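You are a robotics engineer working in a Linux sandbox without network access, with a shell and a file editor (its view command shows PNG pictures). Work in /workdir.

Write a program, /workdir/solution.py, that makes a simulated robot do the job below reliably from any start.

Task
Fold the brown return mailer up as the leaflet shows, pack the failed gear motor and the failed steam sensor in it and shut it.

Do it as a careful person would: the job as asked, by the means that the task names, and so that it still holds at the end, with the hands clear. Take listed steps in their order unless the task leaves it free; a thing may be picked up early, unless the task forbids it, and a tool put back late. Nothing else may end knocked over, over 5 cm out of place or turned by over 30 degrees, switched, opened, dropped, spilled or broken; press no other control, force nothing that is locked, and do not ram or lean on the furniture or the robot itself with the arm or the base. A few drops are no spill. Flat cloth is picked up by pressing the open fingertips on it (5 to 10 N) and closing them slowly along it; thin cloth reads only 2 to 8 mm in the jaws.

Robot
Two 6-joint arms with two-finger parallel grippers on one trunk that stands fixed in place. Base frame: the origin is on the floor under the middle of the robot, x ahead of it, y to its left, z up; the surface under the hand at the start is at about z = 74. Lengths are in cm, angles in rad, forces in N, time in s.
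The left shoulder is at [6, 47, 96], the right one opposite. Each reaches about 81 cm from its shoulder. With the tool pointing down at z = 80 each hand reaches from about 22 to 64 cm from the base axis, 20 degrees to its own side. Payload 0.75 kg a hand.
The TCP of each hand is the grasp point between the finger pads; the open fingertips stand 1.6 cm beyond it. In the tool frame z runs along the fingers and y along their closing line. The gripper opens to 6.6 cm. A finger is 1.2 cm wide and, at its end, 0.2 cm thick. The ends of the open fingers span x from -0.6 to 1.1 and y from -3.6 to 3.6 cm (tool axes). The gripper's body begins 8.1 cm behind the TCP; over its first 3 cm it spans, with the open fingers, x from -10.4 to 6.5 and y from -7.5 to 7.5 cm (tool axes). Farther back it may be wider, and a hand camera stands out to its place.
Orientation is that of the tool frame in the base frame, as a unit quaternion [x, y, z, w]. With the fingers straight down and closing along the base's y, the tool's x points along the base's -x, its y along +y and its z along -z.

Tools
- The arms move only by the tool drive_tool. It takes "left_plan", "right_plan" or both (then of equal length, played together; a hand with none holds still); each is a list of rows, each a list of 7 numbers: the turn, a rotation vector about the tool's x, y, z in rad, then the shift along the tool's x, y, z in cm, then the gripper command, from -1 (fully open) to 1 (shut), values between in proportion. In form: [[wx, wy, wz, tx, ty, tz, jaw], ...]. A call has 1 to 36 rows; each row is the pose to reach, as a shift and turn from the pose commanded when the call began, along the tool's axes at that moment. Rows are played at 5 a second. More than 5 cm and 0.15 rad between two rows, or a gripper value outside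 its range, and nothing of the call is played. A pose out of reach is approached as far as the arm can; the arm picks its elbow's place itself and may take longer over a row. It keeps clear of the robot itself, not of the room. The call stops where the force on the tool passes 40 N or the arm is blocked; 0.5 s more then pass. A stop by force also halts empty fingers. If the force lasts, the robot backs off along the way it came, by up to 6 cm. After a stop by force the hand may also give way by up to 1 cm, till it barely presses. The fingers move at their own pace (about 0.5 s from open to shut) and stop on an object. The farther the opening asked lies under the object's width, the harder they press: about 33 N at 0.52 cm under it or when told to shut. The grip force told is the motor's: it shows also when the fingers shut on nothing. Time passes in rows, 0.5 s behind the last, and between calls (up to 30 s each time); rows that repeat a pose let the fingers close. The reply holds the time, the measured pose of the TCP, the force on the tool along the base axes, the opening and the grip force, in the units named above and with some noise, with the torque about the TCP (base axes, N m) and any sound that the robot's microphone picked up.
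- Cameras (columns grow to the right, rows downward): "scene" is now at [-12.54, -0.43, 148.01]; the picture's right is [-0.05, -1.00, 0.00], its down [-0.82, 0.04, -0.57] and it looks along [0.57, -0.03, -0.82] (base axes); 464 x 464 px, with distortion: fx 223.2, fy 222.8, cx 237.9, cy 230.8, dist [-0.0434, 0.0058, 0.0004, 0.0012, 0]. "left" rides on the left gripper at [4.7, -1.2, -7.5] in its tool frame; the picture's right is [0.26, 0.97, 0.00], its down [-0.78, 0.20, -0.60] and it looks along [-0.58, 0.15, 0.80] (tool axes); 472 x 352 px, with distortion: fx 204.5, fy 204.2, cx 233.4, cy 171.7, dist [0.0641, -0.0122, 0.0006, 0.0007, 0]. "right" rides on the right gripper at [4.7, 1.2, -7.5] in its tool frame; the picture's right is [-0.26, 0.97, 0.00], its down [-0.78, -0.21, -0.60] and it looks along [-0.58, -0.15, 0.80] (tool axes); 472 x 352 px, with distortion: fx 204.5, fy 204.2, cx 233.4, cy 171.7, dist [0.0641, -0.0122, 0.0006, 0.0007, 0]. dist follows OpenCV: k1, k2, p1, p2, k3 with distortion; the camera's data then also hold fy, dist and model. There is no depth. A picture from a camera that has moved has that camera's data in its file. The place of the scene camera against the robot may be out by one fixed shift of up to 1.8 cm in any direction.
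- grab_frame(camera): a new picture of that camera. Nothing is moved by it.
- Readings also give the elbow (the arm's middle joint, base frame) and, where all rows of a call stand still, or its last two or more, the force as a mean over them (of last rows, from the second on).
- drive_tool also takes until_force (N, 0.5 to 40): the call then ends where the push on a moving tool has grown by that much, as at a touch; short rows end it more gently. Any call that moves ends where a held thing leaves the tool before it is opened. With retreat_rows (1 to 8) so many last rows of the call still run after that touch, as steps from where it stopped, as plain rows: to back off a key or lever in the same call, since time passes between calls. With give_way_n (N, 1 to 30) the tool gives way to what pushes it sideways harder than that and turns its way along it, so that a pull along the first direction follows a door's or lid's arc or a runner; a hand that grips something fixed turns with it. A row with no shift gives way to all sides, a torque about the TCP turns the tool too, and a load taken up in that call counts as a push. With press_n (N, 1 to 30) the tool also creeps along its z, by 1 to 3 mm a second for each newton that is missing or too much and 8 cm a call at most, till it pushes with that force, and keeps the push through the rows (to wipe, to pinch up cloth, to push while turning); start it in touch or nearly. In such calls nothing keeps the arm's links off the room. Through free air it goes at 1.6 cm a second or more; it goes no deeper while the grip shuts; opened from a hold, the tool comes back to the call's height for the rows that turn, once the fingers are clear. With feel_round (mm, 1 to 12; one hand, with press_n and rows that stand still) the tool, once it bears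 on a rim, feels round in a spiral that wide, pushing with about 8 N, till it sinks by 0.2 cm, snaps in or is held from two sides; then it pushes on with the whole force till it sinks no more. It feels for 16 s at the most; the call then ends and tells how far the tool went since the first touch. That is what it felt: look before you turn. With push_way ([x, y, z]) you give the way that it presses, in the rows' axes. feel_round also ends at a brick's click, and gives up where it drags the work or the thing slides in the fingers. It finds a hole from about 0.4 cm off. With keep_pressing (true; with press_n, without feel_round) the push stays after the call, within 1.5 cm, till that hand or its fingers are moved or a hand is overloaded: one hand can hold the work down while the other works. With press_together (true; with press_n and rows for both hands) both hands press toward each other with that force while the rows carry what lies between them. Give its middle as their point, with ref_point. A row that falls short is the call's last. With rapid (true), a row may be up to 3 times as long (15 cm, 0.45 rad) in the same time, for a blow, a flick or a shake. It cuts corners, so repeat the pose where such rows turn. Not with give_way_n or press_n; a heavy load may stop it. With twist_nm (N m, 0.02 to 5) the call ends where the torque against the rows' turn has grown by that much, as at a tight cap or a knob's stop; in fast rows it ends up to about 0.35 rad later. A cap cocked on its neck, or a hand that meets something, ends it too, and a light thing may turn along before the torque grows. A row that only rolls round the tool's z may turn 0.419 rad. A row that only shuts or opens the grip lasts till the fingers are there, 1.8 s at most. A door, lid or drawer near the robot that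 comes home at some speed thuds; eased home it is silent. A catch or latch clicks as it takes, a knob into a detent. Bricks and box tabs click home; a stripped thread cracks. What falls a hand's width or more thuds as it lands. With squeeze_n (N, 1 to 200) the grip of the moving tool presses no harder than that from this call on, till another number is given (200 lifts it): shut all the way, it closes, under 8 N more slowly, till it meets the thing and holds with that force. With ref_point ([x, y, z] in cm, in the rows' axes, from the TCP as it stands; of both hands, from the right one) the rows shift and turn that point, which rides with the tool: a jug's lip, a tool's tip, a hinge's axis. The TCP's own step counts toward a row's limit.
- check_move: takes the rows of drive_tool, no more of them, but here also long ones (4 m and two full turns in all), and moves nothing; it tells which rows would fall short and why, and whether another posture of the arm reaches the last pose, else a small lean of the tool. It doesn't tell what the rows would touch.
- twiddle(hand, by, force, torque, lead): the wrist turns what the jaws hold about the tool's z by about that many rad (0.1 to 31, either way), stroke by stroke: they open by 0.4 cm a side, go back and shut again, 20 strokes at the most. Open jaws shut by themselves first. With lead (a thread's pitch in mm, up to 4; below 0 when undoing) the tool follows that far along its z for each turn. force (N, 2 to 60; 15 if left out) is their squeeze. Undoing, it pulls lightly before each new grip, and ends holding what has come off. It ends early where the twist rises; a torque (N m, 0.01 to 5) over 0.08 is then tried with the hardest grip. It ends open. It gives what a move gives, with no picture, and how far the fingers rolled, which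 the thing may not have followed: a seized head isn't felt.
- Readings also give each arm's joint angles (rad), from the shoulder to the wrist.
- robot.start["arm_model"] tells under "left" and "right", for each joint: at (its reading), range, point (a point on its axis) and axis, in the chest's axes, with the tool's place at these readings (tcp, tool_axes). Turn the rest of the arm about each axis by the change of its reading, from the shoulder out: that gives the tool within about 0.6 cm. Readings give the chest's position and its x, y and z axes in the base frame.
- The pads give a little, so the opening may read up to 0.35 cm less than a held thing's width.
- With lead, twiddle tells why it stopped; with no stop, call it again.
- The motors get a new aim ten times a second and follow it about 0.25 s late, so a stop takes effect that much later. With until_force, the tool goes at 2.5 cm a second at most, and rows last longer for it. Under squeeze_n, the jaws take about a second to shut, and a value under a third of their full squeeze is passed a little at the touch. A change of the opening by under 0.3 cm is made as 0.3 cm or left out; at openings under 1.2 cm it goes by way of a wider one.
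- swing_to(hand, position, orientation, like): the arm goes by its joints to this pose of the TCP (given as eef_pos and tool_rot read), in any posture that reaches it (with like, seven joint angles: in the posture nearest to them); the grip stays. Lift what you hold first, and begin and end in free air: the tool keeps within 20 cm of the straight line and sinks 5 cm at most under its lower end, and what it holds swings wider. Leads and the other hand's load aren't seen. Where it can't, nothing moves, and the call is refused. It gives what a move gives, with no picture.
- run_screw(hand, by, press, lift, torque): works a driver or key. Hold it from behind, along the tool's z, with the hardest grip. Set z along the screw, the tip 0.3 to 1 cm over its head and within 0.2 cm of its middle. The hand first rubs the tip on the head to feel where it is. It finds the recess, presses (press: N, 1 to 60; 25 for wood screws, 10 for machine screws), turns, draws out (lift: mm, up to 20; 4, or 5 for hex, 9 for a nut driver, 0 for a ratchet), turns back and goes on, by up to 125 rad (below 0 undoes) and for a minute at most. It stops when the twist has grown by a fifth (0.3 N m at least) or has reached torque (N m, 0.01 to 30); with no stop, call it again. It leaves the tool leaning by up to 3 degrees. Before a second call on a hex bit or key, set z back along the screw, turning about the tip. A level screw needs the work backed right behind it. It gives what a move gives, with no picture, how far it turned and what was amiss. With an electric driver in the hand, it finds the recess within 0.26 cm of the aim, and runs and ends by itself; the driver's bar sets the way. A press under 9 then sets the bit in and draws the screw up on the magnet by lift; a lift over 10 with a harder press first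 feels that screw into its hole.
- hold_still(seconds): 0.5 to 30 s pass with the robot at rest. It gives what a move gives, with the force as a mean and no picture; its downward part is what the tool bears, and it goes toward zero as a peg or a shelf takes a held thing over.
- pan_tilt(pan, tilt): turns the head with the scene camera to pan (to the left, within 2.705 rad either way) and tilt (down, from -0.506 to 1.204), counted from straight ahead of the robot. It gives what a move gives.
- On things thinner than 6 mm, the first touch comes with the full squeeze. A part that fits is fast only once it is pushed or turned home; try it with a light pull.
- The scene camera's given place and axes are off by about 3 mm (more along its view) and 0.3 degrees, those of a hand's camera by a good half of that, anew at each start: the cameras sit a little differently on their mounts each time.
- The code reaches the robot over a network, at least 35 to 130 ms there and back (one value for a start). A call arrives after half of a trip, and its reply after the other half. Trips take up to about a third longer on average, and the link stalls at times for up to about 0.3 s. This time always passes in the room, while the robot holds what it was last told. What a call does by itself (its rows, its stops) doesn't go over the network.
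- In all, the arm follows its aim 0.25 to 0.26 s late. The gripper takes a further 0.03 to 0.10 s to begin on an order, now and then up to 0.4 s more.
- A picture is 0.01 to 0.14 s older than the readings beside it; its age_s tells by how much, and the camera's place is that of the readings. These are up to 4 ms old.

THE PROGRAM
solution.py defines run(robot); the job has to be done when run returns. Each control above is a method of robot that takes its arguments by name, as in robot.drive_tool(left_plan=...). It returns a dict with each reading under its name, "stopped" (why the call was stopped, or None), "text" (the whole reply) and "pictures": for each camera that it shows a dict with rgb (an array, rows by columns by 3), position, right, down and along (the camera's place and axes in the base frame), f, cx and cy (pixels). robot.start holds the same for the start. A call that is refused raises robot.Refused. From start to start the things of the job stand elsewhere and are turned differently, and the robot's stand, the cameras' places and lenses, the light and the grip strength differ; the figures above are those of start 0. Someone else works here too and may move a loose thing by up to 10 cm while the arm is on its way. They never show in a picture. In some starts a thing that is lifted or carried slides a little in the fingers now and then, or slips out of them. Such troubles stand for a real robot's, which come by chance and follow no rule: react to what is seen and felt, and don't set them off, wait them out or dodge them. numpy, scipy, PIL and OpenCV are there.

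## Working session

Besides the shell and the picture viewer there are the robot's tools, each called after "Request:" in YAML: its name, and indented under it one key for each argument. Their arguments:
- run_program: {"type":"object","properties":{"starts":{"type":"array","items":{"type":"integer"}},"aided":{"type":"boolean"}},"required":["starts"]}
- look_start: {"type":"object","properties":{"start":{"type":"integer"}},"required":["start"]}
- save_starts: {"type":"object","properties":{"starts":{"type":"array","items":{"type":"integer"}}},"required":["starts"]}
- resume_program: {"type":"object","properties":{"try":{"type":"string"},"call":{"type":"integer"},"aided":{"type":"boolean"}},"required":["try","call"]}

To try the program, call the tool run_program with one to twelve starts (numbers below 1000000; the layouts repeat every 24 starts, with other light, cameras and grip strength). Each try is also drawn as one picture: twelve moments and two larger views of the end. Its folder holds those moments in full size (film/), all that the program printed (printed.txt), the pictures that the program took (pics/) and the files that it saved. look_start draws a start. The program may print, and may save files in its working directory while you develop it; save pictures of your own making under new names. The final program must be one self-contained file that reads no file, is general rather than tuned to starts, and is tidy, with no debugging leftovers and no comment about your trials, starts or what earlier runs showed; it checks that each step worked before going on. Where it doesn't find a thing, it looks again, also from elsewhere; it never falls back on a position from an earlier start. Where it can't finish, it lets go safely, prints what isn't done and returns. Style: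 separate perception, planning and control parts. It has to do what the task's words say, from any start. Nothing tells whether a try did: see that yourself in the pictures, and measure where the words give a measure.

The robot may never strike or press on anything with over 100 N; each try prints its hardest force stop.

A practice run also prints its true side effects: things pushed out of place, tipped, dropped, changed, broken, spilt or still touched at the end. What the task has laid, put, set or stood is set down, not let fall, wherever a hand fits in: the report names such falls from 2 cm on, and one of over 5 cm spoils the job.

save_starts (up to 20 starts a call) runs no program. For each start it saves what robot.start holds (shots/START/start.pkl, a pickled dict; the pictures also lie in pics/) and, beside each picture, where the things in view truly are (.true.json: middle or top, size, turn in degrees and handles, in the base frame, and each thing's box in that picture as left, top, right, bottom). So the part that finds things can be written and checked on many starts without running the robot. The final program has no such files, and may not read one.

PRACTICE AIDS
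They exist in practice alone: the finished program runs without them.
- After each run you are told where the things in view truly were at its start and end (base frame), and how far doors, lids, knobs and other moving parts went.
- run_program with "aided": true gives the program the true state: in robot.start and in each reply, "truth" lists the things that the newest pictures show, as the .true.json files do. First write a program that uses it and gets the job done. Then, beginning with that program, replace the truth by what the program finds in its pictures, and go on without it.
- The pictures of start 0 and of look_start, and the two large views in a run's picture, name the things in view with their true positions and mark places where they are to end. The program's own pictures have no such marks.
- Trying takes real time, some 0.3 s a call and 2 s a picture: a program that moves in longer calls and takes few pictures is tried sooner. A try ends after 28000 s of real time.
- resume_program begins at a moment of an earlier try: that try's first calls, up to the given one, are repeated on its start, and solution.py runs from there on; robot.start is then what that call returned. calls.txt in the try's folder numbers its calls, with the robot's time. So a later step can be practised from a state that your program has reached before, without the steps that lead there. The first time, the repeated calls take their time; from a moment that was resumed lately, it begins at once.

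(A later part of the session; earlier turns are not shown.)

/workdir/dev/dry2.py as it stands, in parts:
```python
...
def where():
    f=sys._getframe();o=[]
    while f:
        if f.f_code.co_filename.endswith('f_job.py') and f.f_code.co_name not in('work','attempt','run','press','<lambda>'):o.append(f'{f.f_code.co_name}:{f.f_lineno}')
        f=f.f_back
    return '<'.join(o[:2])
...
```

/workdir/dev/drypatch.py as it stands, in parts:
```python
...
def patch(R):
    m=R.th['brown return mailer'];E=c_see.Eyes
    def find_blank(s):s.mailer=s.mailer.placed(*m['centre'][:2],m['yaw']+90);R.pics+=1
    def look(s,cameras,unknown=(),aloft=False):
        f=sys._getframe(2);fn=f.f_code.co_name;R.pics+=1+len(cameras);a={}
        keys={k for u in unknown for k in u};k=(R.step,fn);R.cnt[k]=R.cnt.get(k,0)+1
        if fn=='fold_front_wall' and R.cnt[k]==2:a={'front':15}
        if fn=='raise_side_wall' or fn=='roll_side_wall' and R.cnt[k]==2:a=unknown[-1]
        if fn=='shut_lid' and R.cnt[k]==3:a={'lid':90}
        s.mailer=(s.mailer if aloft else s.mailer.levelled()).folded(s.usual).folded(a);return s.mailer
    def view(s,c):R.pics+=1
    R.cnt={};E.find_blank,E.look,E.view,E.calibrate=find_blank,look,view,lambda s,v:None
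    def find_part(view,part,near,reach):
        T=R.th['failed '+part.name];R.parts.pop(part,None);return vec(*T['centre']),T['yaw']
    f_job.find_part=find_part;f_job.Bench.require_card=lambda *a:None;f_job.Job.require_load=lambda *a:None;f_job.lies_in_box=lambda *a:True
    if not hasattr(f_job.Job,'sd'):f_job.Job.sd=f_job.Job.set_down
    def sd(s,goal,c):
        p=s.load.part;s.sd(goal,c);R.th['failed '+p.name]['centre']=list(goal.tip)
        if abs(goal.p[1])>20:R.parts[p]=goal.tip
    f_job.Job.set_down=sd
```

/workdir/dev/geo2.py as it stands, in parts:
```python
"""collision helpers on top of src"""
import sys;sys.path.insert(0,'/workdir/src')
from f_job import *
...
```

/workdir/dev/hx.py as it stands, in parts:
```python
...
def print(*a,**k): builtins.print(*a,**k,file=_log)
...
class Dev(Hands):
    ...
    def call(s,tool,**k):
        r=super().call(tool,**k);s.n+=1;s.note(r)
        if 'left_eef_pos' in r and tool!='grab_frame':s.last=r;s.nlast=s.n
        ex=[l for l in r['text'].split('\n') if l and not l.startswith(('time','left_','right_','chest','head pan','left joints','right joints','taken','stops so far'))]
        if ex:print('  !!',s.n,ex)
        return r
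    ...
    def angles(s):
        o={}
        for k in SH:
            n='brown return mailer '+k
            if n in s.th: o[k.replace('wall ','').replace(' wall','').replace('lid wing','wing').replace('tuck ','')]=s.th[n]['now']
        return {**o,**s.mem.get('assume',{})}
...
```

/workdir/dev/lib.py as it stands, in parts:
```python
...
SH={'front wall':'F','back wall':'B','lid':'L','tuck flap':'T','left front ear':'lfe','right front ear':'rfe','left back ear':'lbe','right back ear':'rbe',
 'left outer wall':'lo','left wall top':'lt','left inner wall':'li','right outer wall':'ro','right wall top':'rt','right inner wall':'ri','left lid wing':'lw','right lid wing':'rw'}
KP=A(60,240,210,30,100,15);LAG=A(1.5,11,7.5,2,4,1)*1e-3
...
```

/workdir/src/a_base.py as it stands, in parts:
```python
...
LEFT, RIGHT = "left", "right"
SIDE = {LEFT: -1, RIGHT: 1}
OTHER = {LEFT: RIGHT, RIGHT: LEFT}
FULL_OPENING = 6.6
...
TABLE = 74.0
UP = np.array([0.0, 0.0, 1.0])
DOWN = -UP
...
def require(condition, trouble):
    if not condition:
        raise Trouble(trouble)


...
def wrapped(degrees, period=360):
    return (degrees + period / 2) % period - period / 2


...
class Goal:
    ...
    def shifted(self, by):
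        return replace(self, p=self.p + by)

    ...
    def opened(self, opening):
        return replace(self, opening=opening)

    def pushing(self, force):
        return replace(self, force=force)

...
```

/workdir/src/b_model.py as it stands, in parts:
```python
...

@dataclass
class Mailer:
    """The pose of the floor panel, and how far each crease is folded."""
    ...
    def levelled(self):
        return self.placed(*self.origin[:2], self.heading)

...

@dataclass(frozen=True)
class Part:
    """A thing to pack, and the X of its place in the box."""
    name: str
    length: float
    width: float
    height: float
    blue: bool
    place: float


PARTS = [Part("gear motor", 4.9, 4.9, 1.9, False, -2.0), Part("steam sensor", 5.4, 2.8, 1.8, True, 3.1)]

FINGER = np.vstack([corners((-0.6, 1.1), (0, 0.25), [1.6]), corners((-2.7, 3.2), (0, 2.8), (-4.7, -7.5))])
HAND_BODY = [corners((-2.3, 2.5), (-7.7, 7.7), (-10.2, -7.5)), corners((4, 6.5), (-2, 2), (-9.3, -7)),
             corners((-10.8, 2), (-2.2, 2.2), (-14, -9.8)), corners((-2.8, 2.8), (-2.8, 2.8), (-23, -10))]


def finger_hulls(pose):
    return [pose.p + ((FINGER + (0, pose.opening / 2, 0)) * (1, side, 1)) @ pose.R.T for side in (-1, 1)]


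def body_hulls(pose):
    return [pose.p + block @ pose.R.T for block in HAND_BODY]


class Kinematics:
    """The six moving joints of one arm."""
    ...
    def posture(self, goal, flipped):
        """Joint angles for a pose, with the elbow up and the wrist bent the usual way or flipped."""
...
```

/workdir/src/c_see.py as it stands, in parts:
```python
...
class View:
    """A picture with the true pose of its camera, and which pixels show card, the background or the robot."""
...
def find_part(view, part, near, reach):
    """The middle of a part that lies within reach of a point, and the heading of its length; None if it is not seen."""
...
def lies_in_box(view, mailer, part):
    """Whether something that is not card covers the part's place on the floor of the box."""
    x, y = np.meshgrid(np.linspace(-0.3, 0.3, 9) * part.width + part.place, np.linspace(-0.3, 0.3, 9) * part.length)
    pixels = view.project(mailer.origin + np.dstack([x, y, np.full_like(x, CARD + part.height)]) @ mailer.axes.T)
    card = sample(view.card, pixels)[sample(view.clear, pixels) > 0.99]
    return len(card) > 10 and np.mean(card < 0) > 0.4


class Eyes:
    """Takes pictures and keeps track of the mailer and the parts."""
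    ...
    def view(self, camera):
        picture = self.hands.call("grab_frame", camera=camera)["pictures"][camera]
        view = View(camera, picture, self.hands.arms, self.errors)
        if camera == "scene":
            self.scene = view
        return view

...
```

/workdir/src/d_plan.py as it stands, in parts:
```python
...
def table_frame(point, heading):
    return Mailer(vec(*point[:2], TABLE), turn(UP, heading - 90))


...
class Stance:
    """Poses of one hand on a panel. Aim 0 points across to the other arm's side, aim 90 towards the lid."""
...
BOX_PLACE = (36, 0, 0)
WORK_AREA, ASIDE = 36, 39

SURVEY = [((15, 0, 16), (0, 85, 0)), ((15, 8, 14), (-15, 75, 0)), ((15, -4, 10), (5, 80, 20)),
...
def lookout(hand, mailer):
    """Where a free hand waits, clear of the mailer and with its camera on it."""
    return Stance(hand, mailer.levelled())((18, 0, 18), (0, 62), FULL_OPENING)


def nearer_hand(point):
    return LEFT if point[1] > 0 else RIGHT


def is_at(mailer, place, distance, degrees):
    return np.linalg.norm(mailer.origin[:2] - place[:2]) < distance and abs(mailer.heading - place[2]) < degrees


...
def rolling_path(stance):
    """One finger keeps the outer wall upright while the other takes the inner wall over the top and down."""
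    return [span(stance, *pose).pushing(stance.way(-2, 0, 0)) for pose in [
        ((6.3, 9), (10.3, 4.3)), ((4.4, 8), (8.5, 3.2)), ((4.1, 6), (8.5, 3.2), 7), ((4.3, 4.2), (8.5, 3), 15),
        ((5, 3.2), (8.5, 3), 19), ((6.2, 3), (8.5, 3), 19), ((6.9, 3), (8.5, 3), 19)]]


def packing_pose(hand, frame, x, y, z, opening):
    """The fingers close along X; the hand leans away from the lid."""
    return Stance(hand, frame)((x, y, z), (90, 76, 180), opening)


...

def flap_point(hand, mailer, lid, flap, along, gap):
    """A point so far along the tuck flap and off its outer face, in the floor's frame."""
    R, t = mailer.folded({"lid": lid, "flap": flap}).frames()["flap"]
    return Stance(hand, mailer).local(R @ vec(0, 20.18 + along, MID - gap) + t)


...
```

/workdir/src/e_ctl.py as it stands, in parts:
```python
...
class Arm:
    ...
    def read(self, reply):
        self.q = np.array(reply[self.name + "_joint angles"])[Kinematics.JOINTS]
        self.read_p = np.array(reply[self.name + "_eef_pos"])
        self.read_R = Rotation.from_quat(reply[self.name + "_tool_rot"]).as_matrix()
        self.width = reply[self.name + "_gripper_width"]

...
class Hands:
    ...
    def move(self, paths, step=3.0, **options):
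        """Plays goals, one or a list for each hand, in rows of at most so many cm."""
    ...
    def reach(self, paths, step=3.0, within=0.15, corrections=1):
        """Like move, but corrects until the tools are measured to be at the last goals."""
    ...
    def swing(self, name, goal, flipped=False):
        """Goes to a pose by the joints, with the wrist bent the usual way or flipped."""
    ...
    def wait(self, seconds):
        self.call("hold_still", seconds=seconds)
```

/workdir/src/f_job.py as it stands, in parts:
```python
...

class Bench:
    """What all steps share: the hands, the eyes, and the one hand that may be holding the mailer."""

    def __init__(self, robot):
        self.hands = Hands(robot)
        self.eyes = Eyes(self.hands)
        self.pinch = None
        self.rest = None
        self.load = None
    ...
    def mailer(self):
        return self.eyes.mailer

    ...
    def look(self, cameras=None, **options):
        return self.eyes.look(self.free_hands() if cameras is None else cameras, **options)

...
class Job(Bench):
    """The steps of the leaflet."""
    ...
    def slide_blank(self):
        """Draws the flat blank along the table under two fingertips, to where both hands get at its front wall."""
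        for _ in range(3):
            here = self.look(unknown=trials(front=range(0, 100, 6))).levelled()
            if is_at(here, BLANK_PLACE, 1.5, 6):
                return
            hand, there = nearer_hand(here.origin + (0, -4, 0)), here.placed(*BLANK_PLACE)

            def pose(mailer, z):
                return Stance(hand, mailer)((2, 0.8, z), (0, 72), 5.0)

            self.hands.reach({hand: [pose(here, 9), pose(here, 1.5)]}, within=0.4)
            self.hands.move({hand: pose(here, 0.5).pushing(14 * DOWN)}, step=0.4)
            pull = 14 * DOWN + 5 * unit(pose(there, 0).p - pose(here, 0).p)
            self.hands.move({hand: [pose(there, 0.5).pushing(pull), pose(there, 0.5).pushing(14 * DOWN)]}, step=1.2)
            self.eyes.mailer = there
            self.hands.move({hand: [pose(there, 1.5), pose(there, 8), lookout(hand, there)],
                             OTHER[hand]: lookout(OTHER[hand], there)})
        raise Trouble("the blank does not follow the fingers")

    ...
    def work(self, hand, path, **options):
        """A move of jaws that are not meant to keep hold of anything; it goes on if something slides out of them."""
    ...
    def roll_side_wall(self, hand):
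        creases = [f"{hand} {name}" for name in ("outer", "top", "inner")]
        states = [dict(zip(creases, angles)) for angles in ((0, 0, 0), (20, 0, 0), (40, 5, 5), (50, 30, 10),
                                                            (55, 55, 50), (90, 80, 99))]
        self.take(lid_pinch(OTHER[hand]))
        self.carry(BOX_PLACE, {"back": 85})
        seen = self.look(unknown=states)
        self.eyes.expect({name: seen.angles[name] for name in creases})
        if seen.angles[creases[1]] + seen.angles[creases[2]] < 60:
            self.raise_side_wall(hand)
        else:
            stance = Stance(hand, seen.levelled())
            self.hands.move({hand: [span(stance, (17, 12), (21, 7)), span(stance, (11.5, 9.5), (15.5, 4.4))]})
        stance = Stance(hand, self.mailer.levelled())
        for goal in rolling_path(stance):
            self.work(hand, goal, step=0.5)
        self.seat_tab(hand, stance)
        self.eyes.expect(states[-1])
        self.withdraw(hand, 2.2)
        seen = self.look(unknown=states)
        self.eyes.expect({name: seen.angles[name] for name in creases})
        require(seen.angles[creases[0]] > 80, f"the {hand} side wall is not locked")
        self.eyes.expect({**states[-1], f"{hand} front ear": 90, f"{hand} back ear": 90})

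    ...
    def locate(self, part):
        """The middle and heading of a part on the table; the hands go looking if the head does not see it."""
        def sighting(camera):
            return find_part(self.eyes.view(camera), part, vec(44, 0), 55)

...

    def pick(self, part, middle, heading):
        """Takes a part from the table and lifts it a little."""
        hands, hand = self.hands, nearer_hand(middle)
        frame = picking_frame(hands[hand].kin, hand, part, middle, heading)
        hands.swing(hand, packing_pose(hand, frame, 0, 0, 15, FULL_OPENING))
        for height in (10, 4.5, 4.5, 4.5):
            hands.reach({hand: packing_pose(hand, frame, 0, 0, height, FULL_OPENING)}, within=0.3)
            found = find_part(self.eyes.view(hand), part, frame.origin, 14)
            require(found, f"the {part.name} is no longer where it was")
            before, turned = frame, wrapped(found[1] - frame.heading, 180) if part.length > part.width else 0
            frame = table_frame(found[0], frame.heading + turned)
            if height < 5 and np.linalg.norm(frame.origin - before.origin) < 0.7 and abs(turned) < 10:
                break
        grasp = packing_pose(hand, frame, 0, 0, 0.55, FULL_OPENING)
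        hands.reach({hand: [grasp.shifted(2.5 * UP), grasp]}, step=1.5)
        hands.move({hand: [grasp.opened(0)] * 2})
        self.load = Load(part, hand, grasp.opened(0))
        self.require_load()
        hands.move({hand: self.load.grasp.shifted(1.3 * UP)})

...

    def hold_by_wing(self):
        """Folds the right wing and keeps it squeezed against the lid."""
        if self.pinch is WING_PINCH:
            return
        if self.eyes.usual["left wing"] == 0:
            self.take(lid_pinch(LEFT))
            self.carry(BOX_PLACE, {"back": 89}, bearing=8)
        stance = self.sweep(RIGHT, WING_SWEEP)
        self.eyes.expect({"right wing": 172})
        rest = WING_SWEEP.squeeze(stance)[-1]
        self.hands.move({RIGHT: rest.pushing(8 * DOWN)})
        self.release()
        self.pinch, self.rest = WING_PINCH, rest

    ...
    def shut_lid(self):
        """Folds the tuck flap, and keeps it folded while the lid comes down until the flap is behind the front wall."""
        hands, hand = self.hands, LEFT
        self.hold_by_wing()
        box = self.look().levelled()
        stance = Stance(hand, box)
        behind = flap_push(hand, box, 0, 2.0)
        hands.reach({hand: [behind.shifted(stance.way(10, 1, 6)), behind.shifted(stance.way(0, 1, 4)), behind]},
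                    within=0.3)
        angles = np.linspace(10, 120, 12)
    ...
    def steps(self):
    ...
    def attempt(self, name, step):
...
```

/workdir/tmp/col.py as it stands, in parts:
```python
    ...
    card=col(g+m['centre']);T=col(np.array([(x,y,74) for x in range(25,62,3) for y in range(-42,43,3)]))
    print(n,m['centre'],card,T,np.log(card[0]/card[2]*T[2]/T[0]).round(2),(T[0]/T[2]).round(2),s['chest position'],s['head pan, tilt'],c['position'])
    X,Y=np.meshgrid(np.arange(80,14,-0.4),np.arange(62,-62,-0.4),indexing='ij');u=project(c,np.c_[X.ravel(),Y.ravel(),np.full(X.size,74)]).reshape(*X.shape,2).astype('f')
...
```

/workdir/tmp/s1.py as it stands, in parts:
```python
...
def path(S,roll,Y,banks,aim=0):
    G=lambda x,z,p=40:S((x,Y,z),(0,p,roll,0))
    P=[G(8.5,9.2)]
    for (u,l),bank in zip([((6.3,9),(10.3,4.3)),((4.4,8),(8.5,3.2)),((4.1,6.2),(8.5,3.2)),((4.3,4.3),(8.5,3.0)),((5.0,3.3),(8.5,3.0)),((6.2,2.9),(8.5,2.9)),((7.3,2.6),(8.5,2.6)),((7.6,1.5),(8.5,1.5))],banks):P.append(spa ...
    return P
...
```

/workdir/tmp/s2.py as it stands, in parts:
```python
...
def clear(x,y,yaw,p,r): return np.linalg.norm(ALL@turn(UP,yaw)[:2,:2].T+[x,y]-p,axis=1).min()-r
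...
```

```bash
cd /workdir; python - <<'E'
p='src/d_plan.py';s=open(p).read()
a=s.index('def packing_pose');b=s.index('def flap_point')
s=s[:a]+'''@dataclass(frozen=True)
class Grasp:
    """A grip on a part by its width. At the usual pitch the hand leans away from the lid as it packs the part."""
    part: Part
    hand: str
    pitch: float = 76

    def goal(self, frame, z, x=0.0, opening=0.0):
        return Stance(self.hand, frame)((x, 0, z), (90, self.pitch, 180), opening)

    def frame_for(self, kin, middle, heading):
        """Of the frames that fit a part which lies so, the one that leaves the wrist farthest from its limits."""
        def wrist_turn(frame):
            try:
                return abs(kin.posture(self.goal(frame, 5), False)[5] + 1.3)
            except Trouble:
                return np.inf

        headings = (heading, heading + 180) if self.part.oblong else (0, EASY_HEADING[self.hand])
        return min((table_frame(middle, heading) for heading in headings), key=wrist_turn)

    def leaning_back(self, frame):
        """The same grip, with the bulk of the hand kept away from what stands at the back of the table."""
        return replace(self, pitch=np.interp(abs(frame.heading), (70, 140), (self.pitch, 108)))


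'''+s[b:]
s=s.replace("WORK_AREA, ASIDE = 36, 39\n","ASIDE = {LEFT: (43, 39), RIGHT: (43, -39)}\nEASY_HEADING = {LEFT: 55, RIGHT: -55}\n")
s=s.replace('''def is_at(''','''def in_the_way(point):
    return abs(point[1]) < 36 or point[0] > 49


def is_at(''')
open(p,'w').write(s)
p='src/b_model.py';s=open(p).read()
s=s.replace('''    place: float

''','''    place: float

    @property
    def oblong(self):
        return self.length > self.width

''')
open(p,'w').write(s)

p='src/f_job.py';s=open(p).read()
a=s.index('@dataclass\nclass Load');b=s.index('class Bench')
s=s[:a]+s[b:]
a=s.index('    def pick(self');b=s.index('    def hold_by_wing')
s=s[:a]+'''    def pick(self, part, middle, heading, to_pack):
        """Takes a part from the table and lifts it a little."""
        hands, hand = self.hands, nearer_hand(middle)
        grasp = Grasp(part, hand)
        frame = grasp.frame_for(hands[hand].kin, middle, heading)
        if not to_pack:
            grasp = grasp.leaning_back(frame)
        hands.swing(hand, grasp.goal(frame, 15, opening=FULL_OPENING))
        for height in (10, 4.5, 4.5, 4.5):
            hands.reach({hand: grasp.goal(frame, height, opening=FULL_OPENING)}, within=0.3)
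            found = find_part(self.eyes.view(hand), part, frame.origin, 14)
            require(found, f"the {part.name} is no longer where it was")
            before, turned = frame, wrapped(found[1] - frame.heading, 180) * part.oblong
            frame = table_frame(found[0], frame.heading + turned)
            if height < 5 and np.linalg.norm(frame.origin - before.origin) < 0.7 and abs(turned) < 10:
                break
        hands.reach({hand: [grasp.goal(frame, z, opening=FULL_OPENING) for z in (3, 0.55)]}, step=1.5)
        hands.move({hand: [grasp.goal(frame, 0.55)] * 2})
        self.load = grasp
        self.require_load()
        hands.move({hand: grasp.goal(frame, 1.8)})

    def require_load(self):
        part = self.load.part
        require(abs(self.hands[self.load.hand].width + 0.13 - part.width) < 0.5, f"the {part.name} is not in the jaws")

    def set_down(self, goal, clearance):
        """Lowers the load to a goal, lets go of it and rises clear."""
        hands, hand = self.hands, self.load.hand
        hands.reach({hand: goal.shifted(1.2 * UP)}, step=1.5)
        hands.move({hand: goal}, step=0.4)
        self.require_load()
        loose, self.load = goal.opened(self.load.part.width + 0.7), None
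        hands.move({hand: [loose] * 2})
        hands.move({hand: loose.shifted(clearance * UP)})

    def put_aside(self):
        """Sets the load down on the table beside the work."""
        hand = self.load.hand
        here, goal = self.hands[hand].goal, self.load.goal(table_frame(ASIDE[hand], EASY_HEADING[hand]), 0.55)
        height = TABLE + 10 if abs(here.p[1]) < 16 else here.p[2]
        self.hands.move({hand: [pose.shifted((height - pose.p[2]) * UP) for pose in (here, goal)]}, step=2)
        self.set_down(goal, 12)
        self.hands.swing(hand, lookout(hand, self.mailer))

    def make_room(self, part):
        middle, heading = self.locate(part)
        if in_the_way(middle):
            self.pick(part, middle, heading, to_pack=False)
            self.put_aside()

    def pack(self, part):
        self.pick(part, *self.locate(part), to_pack=True)
        hands, hand, grasp = self.hands, self.load.hand, self.load
        place = part.place * SIDE[hand]

        def pose(x, z, opening=0.0):
            return grasp.goal(self.mailer.levelled(), z, x, opening)

        hands.move({hand: pose(18, 2.2)}, step=2)
        self.look([OTHER[hand]])
        self.require_load()
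        hands.reach({hand: [pose(15, 8.2), pose(place, 8.2)]}, step=2, within=0.2)
        self.require_load()
        self.set_down(pose(place, 0.8), 9)
        hands.move({hand: pose(place, 10, FULL_OPENING)})
        packed = lies_in_box(self.eyes.view(hand), self.mailer, part)
        hands.move({hand: pose(22, 14, FULL_OPENING)})
        hands.swing(hand, lookout(hand, self.mailer))
        require(packed, f"the {part.name} is not to be seen in the box")

'''+s[b:]
s=s.replace('''            self.hands.move({hand: [pose(there, 0.5).pushing(pull), pose(there, 0.5).pushing(14 * DOWN)]}, step=1.2)
            self.eyes.mailer = there
            self.hands.move({hand: [pose(there, 1.5), pose(there, 8), lookout(hand, there)],
                             OTHER[hand]: lookout(OTHER[hand], there)})
''','''            self.hands.move({hand: [pose(there, 0.5).pushing(pull), pose(there, 0.5).pushing(14 * DOWN)],
                             OTHER[hand]: lookout(OTHER[hand], there)}, step=1.2)
            self.eyes.mailer = there
            self.hands.move({hand: [pose(there, 1.5), pose(there, 8), lookout(hand, there)]})
''')
open(p,'w').write(s)
E
dev/dall
```

```text
== find the mailer
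    c SENSOR 0.3[0]
== fold the front wall up
    r PLAT 2.7; LIM2 13.9
== fold the back wall up
    l LIM6 13.8
== fold the left back ear in
    r FAR 2.3
== move the steam sensor out of the way
    r SING 1.4[1,5,6,8,11]; FAR 1.5[7]; LIM6 13.0[11]; JUMP -6.9[8]
== move the gear motor out of the way
    l FAR 2.8[4]
== find the mailer
    r JUMP 4.1[11]
== fold the front wall up
    r PLAT 2.7; LIM2 13.9
== fold the back wall up
    l LIM6 13.8
== fold the left back ear in
    r FAR 2.3
== move the steam sensor out of the way
    r FAR -1.3[13,16,20,21]; SING 15.3[15]
== find the mailer
    c MOTOR 0.3[15]
    l JUMP 2.9[16,19]
    r JUMP 3.8[17]
```

```bash
cd /workdir; cat > dev/h2.py <<'E'
"""dev harness round the real program: logs against truth, saves looks and snapshots"""
import sys,os,pickle,copy,builtins,traceback,time
sys.path.insert(0,'/workdir/src')
from f_job import *
import f_job,c_see,e_ctl
np.set_printoptions(precision=2,suppress=True,linewidth=250)
_log=open('log.txt','a',buffering=1) if '/runs/' in os.getcwd() else None
def log(*a): builtins.print(*a,file=_log)
def both(*a): builtins.print(*a);log('##',*a)
f_job.print=both
NAMES={'front':'front wall','back':'back wall','lid':'lid','flap':'tuck flap'};AB={'front':'F','back':'B','lid':'L','flap':'T'}
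for h in SIDE:
    for k,v,a in(('front ear','front ear','fe'),('back ear','back ear','be'),('wing','lid wing','w'),('outer','outer wall','o'),('top','wall top','t'),('inner','inner wall','i')):NAMES[f'{h} {k}']=f'{h} {v}';AB[f'{h} {k}']=h[0]+a
MN='brown return mailer'
class G: th={};fresh={};n=0;depth=0;last=None;job=None;views=[];shown={};off=vec(0,0,0)
def where(skip=0):
    f=sys._getframe();o=[]
    while f:
        if f.f_code.co_filename.endswith('f_job.py') and f.f_code.co_name not in('work','attempt','run','press','<lambda>','look','sighting'):o.append(f'{f.f_code.co_name}:{f.f_lineno}')
        f=f.f_back
    return '<'.join(o[:2])
def tangles(): return {k:G.th[f'{MN} {v}']['now'] for k,v in NAMES.items() if f'{MN} {v}' in G.th}
def tbox():
    m=G.th.get(MN);return m and table_frame(vec(*m['centre'])+G.off,m['yaw']+90)
def state():
    m=G.th.get(MN)
    if not m:return ''
    o='';b=f"box{m['centre']} {m['yaw']+90:.0f} t{m['tilt']}"
    if b!=G.shown.get('box'):o+=b;G.shown['box']=b
    for k,a in tangles().items():
        if abs(a-G.shown.get(k,0))>=2:o+=f' {AB[k]}={a:.0f}';G.shown[k]=a
    for p in PARTS:
        t=G.th.get('failed '+p.name)
        if t:
            b=f" {p.name.split()[1]}{t['centre']} {t['yaw']:.0f} t{t['tilt']}"
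            if b!=G.shown.get(p.name):o+=b;G.shown[p.name]=b
    return o
class Proxy:
    def __init__(s,r):s.r=r;s.Refused=r.Refused;s.start=r.start;s.note(r.start)
    def note(s,r):
        G.fresh={}
        for t in r.get('truth') or []:G.fresh[t['name']]=G.th[t['name']]=t
        if 'left_force' in r:G.last=r
    def __getattr__(s,tool):
        def f(**k):
            G.n+=1;r=getattr(s.r,tool)(**k);s.note(r)
            ex=[l for l in r['text'].split('\n') if l and not l.startswith(('time','left_','right_','chest','head pan','left joints','right joints','taken','stops so far'))]
            if ex:log('  !!',G.n,where(),ex)
            return r
        return f
def wrap(name):
    orig=getattr(Hands,name)
    def f(s,*a,**k):
        G.depth+=1
        try:return orig(s,*a,**k)
        finally:
            G.depth-=1
            if not G.depth:
                hs=list(a[0]) if name in('move','reach') else [a[0]] if name!='wait' else []
                o=f'[{G.n}] {G.last["time"]:.0f}s {name} {where()}';B=tbox() or G.job.mailer.levelled()
                for h in hs:
                    S=Stance(h,B);A=s[h];F=S.mirror*(S.axes.T@G.last[h+'_force'])
                    o+=f' | {h[0]} {S.tip(A).round(1)} e{(S.mirror*(S.axes.T@(A.pose().p-A.goal.p))).round(1)} F{F.round().astype(int)} w{A.width}'
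                log(' '.join((o+' | '+state()).split()).replace('[ ','['))
    setattr(Hands,name,f)
for n in('move','reach','press','swing','wait'):wrap(n)
_vi=View.__init__
def vi(s,camera,picture,arms,errors):
    _vi(s,camera,picture,arms,errors);s.raw=(G.n,camera,picture,copy.deepcopy(arms),copy.deepcopy(errors));G.views.append(s.raw)
View.__init__=vi
def dump(kind,**k):
    pickle.dump(dict(views=G.views,th=copy.deepcopy(G.th),off=G.off,at=where(),**k),open(f'{kind}_{G.n:03d}.pkl','wb'));G.views=[]
def versus(m):
    B=tbox()
    if not B:return f'{m.origin} {m.heading:.0f} '+' '.join(f'{AB[k]}={a:.0f}' for k,a in m.angles.items() if abs(a)>3)
    T=tangles();return f'd{(m.origin-B.origin-(0,0,G.th[MN]["centre"][2]-74.15)).round(2)} {wrapped(m.heading-B.heading):.1f} '+' '.join(f'{AB[k]}={m.angles[k]:.0f}/{a:.0f}' for k,a in T.items() if abs(m.angles[k]-a)>3.5)
AG=[];_fit=c_see.fit
def fit2(*a,**k):r=_fit(*a,**k);AG.append(round(r[1],2));return r
c_see.fit=fit2
_look=Eyes.look
def look(s,cameras,*a,**k):
    G.views=[];AG.clear();inp=dict(mailer=s.mailer,usual=dict(s.usual),errors=copy.deepcopy(s.errors),cameras=cameras,a=a,k=k);t=time.process_time();ok=False
    try:r=_look(s,cameras,*a,**k);ok=True;return r
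    finally:log(f'[{G.n}] LOOK {where()} {"".join(c[0] for c in cameras)} {time.process_time()-t:.1f}s ag{AG} '+(versus(s.mailer) if ok else 'FAILED'),state());dump('look',out=s.mailer,**inp)
Eyes.look=look
_cal=Eyes.calibrate
def cal(s,views):
    AG.clear();m=s.mailer;G.views=[v.raw for v in views];dump('cal',mailer=m);_cal(s,views)
    if MN in G.th:G.off=(s.mailer.origin-G.th[MN]['centre'])*(1,1,0)
    log('CAL',AG,'off',G.off,versus(s.mailer),'scene',s.errors['scene'][:3],*[np.degrees(s.errors[h][:6]) for h in SIDE])
Eyes.calibrate=cal
_fp=c_see.find_part
def fp(view,part,near,reach):
    r=_fp(view,part,near,reach);t=G.th.get('failed '+part.name)
    log(f'[{G.n}] PART {part.name} {view.camera}',r and (f"d{(r[0]-t['centre']-G.off)[:2]} {wrapped(r[1]-t['yaw'],180):.0f}" if t else r));G.views=[view.raw];dump('part',part=part,near=near,reach=reach);return r
f_job.find_part=fp
_lb=c_see.lies_in_box
def lb(view,mailer,part):
    r=_lb(view,mailer,part);log(f'[{G.n}] INBOX',r);G.views=[view.raw];dump('inbox',part=part,mailer=mailer);return r
f_job.lies_in_box=lb
def snapshot(job,i):
    r,sc=job.hands.robot,job.eyes.scene;job.hands.robot=job.eyes.scene=None
    pickle.dump((job,i,G.n,G.th,G.off),open(f'snap_{i:02d}.pkl','wb'));job.hands.robot,job.eyes.scene=r,sc
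def run(robot,resume=None,stop=None,attempts=None,then=None):
    P=Proxy(robot);first=0
    if attempts:f_job.ATTEMPTS=attempts
    if resume:
        import glob;d,i=resume;job,first,G.n,G.th,G.off=pickle.load(open(glob.glob(f'/workdir/runs/{d}*/snap_{i:02d}.pkl')[0],'rb'));job.hands.robot=P;G.job=job
        for k,v in Job(Proxy0()).__dict__.items():job.__dict__.setdefault(k,v)
        if job.pinch==WING_PINCH:job.pinch=WING_PINCH
        job.hands.wait(0.5)
    else:job=G.job=Job(P)
    try:
        for i,(name,step) in list(enumerate(job.steps()))[first:stop]:
            snapshot(job,i);log(f'=== {i} {name} (resume call {G.n}) t={G.last["time"]:.0f}')
            if not job.attempt(name,step):both('Not done from',name);break
        else:
            snapshot(job,stop or 99);both(f'ALL DONE (resume call {G.n}) t={G.last["time"]:.0f}')
        if then:then(job)
        job.eyes.view('scene');G.shown={};log('END',state())
    except Exception:both(traceback.format_exc())
class Proxy0:
    start=pickle.load(open('/workdir/shots/0/start.pkl','rb'))
E
cat > dev/stub <<'E'
#!/bin/bash
cat > /workdir/solution.py <<X
import sys; sys.path.insert(0,'/workdir/dev')
import h2
def run(robot): h2.run(robot,$1)
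X
E
chmod +x dev/stub; dev/stub "stop=5,attempts=2"; cat > dev/lg <<'E'
#!/bin/bash
# lg RUN [grep pattern]
for d in $(ls -d /workdir/runs/$1*); do echo "--- $d"; grep -E "${2:-.}" $d/log.txt; done
E
```

```text
(no output)
```

```bash
cd /workdir; ls; wc -l src/*.py dev/h2.py; cat solution.py; cat dev/stub; cat dev/lg
```

```text
dev
pics
runs
shots
solution.py
src
start0
tmp
  107 src/a_base.py
  167 src/b_model.py
  364 src/c_see.py
  246 src/d_plan.py
  167 src/e_ctl.py
  553 src/f_job.py
  123 dev/h2.py
 1727 total
import sys; sys.path.insert(0,'/workdir/dev')
import h2
def run(robot): h2.run(robot,stop=5,attempts=2)
#!/bin/bash
cat > /workdir/solution.py <<X
import sys; sys.path.insert(0,'/workdir/dev')
import h2
def run(robot): h2.run(robot,$1)
X
#!/bin/bash
# lg RUN [grep pattern]
for d in $(ls -d /workdir/runs/$1*); do echo "--- $d"; grep -E "${2:-.}" $d/log.txt; done
```

```bash
cd /workdir; cat src/a_base.py src/b_model.py
```

```text
"""Folds the return mailer up, packs the failed gear motor and steam sensor in it, and shuts it.

The parts of this file: geometry, models of the mailer and the robot, perception, planning, control, and the job.
Lengths are in cm and forces in N; angles are in degrees unless they are joint angles or rotation vectors.
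"""
from dataclasses import dataclass, field, replace
from functools import partial

import cv2
import numpy as np
from scipy.spatial.transform import Rotation

LEFT, RIGHT = "left", "right"
SIDE = {LEFT: -1, RIGHT: 1}
OTHER = {LEFT: RIGHT, RIGHT: LEFT}
FULL_OPENING = 6.6
TIP_AHEAD = 1.6
TABLE = 74.0
UP = np.array([0.0, 0.0, 1.0])
DOWN = -UP


class Trouble(Exception):
    """An attempt at a step has failed."""


def require(condition, trouble):
    if not condition:
        raise Trouble(trouble)


# ---------------------------------------------------------------------------------------------------------------------
# Geometry
# ---------------------------------------------------------------------------------------------------------------------

def vec(*values):
    return np.array(values, float)


def unit(v):
    return np.asarray(v, float) / np.linalg.norm(v, axis=-1, keepdims=True)


def sind(degrees):
    return np.sin(np.radians(degrees))


def cosd(degrees):
    return np.cos(np.radians(degrees))


def wrapped(degrees, period=360):
    return (degrees + period / 2) % period - period / 2


def cross_matrix(v):
    return np.array([[0, -v[2], v[1]], [v[2], 0, -v[0]], [-v[1], v[0], 0]])


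def from_rotvec(v):
    angle = np.linalg.norm(v)
    if angle < 1e-12:
        return np.eye(3)
    k = cross_matrix(v / angle)
    return np.eye(3) + np.sin(angle) * k + (1 - np.cos(angle)) * k @ k


def rotvec(matrix):
    return Rotation.from_matrix(matrix).as_rotvec()


def turn(axis, degrees):
    return from_rotvec(unit(axis) * np.radians(degrees))


def corners(*spans):
    return np.array([(x, y, z) for x in spans[0] for y in spans[1] for z in spans[2]], float)


@dataclass
class Goal:
    """A pose of the TCP in the base frame, the opening of the jaws, and the force that the tool exerts there."""
    p: np.ndarray
    R: np.ndarray
    opening: float
    force: np.ndarray = field(default_factory=lambda: np.zeros(3))

    def shifted(self, by):
        return replace(self, p=self.p + by)

    def backed(self, by):
        return self.shifted(-by * self.R[:, 2])

    def opened(self, opening):
        return replace(self, opening=opening)

    def pushing(self, force):
        return replace(self, force=force)

    @property
    def tip(self):
        return self.p + TIP_AHEAD * self.R[:, 2]


def between(a, b, share):
    return Goal(a.p + (b.p - a.p) * share, a.R @ from_rotvec(rotvec(a.R.T @ b.R) * share),
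                a.opening + (b.opening - a.opening) * share, a.force + (b.force - a.force) * share)
from a_base import *  #dev


# ---------------------------------------------------------------------------------------------------------------------
# Models. The mailer's frame has its origin under the middle of the floor panel, X to the right and Y towards the lid.
# ---------------------------------------------------------------------------------------------------------------------

CARD = 0.3
MID = CARD / 2


def both_sides(half):
    return [(-x, y) for x, y in half[::-1]] + half


def build_panels():
    """Each panel of the flat blank: its parent, a point on its crease, the crease's direction, its outline."""
    panels = {
        "floor": (None, None, None, both_sides([(8.33, -4.9), (8.33, 4.9)])),
        "front": ("floor", (0, -4.9), (-1, 0), both_sides([(8, -4.9), (8, -10.7)])),
        "back": ("floor", (0, 4.9), (1, 0), both_sides([(8, 4.9), (8, 10.68)])),
        "lid": ("back", (0, 10.68), (1, 0), both_sides([(7.2, 10.68), (7.2, 20.18)])),
        "flap": ("lid", (0, 20.18), (1, 0), both_sides([(6.7, 20.18), (6.65, 23.4), (6.2, 24.5), (5, 25.3)])),
    }
    ear = [(8, 5.4), (12.4, 5.4), (12.4, 8.9), (10, 10.3), (8, 10.5)]
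    wing = [(7.2, 11), (8.3, 11.25), (9.2, 11.75), (10.1, 12.5), (11.1, 13.65), (12, 15), (12, 17.8), (7.2, 19.5)]
    for hand, side in SIDE.items():
        for name, parent, outline in [
                ("front ear", "front", [(x, -y) for x, y in ear]),
                ("back ear", "back", ear),
                ("wing", "lid", wing),
                ("outer", "floor", [(8.33, -5), (14.14, -5), (14.14, 5), (8.33, 5)]),
                ("top", hand + " outer", [(14.14, -4.65), (14.81, -4.65), (14.81, 4.65), (14.14, 4.65)]),
                ("inner", hand + " top", [(14.81, -4.6), (20.35, -4.35), (20.35, 4.35), (14.81, 4.6)])]:
            outline = [(side * x, y) for x, y in outline]
            panels[f"{hand} {name}"] = (parent, (outline[0][0], 0), (0, -side), outline)
    return panels


PANELS = build_panels()
CREASES = list(PANELS)[1:]


@dataclass
class Mailer:
    """The pose of the floor panel, and how far each crease is folded."""
    origin: np.ndarray
    axes: np.ndarray
    angles: dict = field(default_factory=lambda: dict.fromkeys(CREASES, 0.0))

    @property
    def heading(self):
        """By how much the lid's direction is turned to the left from straight ahead."""
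        return wrapped(np.degrees(np.arctan2(self.axes[1, 0], self.axes[0, 0])) + 90)

    def placed(self, x, y, heading):
        return replace(self, origin=vec(x, y, TABLE), axes=turn(UP, heading - 90))

    def moved(self, shift, degrees=0.0):
        return replace(self, origin=self.origin + shift, axes=turn(UP, degrees) @ self.axes)

    def levelled(self):
        return self.placed(*self.origin[:2], self.heading)

    def folded(self, changes):
        return replace(self, angles={**self.angles, **changes})

    def frames(self):
        """The motion (turn, shift) that takes each panel from the flat blank to its place in the base frame."""
        frames = {"floor": (self.axes, self.origin)}
        for name in CREASES:
            parent, point, direction, _ = PANELS[name]
            R0, t0 = frames[parent]
            R = R0 @ from_rotvec(vec(*direction, 0) * np.radians(self.angles[name]))
            frames[name] = (R, t0 + (R0 - R) @ vec(*point, MID))
        return frames


@dataclass(frozen=True)
class Part:
    """A thing to pack, and the X of its place in the box."""
    name: str
    length: float
    width: float
    height: float
    blue: bool
    place: float

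    @property
    def oblong(self):
        return self.length > self.width


PARTS = [Part("gear motor", 4.9, 4.9, 1.9, False, -2.0), Part("steam sensor", 5.4, 2.8, 1.8, True, 3.1)]

FINGER = np.vstack([corners((-0.6, 1.1), (0, 0.25), [1.6]), corners((-2.7, 3.2), (0, 2.8), (-4.7, -7.5))])
HAND_BODY = [corners((-2.3, 2.5), (-7.7, 7.7), (-10.2, -7.5)), corners((4, 6.5), (-2, 2), (-9.3, -7)),
             corners((-10.8, 2), (-2.2, 2.2), (-14, -9.8)), corners((-2.8, 2.8), (-2.8, 2.8), (-23, -10))]


def finger_hulls(pose):
    return [pose.p + ((FINGER + (0, pose.opening / 2, 0)) * (1, side, 1)) @ pose.R.T for side in (-1, 1)]


def body_hulls(pose):
    return [pose.p + block @ pose.R.T for block in HAND_BODY]


class Kinematics:
    """The six moving joints of one arm."""
    JOINTS = [0, 1, 3, 4, 5, 6]

    def __init__(self, model, chest):
        self.home = np.array(model["at"])[self.JOINTS]
        self.range = np.array(model["range"])[self.JOINTS]
        self.points = np.array(model["point"])[self.JOINTS] + chest
        self.axes = np.array([unit(model["axis"][j]) for j in self.JOINTS])
        self.tcp = np.array(model["tcp"]) + chest
        self.tool = Rotation.from_matrix(np.array(model["tool_axes"]).T).as_matrix()

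    def joints(self, q):
        """A point on each joint's axis, the axes, and the pose of the TCP."""
        R, t, points, axes = np.eye(3), np.zeros(3), [], []
        for point, axis, angle in zip(self.points, self.axes, q - self.home):
            points.append(R @ point + t)
            axes.append(R @ axis)
            R = R @ from_rotvec(axis * angle)
            t = points[-1] - R @ point
        return np.array(points), np.array(axes), R @ self.tcp + t, R @ self.tool

    def chain(self, q):
        """The pose of the TCP and its Jacobian."""
        points, axes, p, R = self.joints(q)
        return p, R, np.vstack([np.cross(axes, p - points).T, axes.T])

    def link_hulls(self, q):
        points, block = self.joints(q)[0], corners(*[(-4, 4)] * 3)
        return [np.vstack([points[a] + block, points[b] + block]) for a, b in ((1, 2), (2, 3), (3, 4))]

    def solve(self, p, R, q):
        """Joint angles near q for a pose, and by how much they miss it."""
        weight = vec(1, 1, 1, 20, 20, 20)
        for _ in range(60):
            p0, R0, J = self.chain(q)
            miss = weight * np.r_[p - p0, rotvec(R @ R0.T)]
            if np.linalg.norm(miss) < 0.01:
                break
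            J = weight[:, None] * J
            step = np.linalg.solve(J.T @ J + 0.5 * np.eye(6), J.T @ miss)
            q = np.clip(q + step * min(1, 0.3 / np.abs(step).max()), *self.range.T)
        return q, np.linalg.norm(miss)

    def posture(self, goal, flipped):
        """Joint angles for a pose, with the elbow up and the wrist bent the usual way or flipped."""
        heading = np.arctan2(*(goal.p - self.points[0])[1::-1]) * self.axes[0, 2]
        for twist in (0, -1.5, 1.5):
            for roll in (0, -2, 2):
                q, miss = self.solve(goal.p, goal.R, vec(heading, 0.5, 1.5, twist, -1 if flipped else 1, roll))
                if miss < 0.1 and (q[4] < 0) == flipped:
                    return q
        raise Trouble(f"no posture of the arm reaches {goal.p.round(1)}")

    def displacement(self, q, change):
        """The rigid motion (turn, shift) of the tool when the joints change."""
        (p0, R0), (p1, R1) = self.joints(q)[2:], self.joints(q + change)[2:]
        D = R1 @ R0.T
        return D, p1 - D @ p0
```

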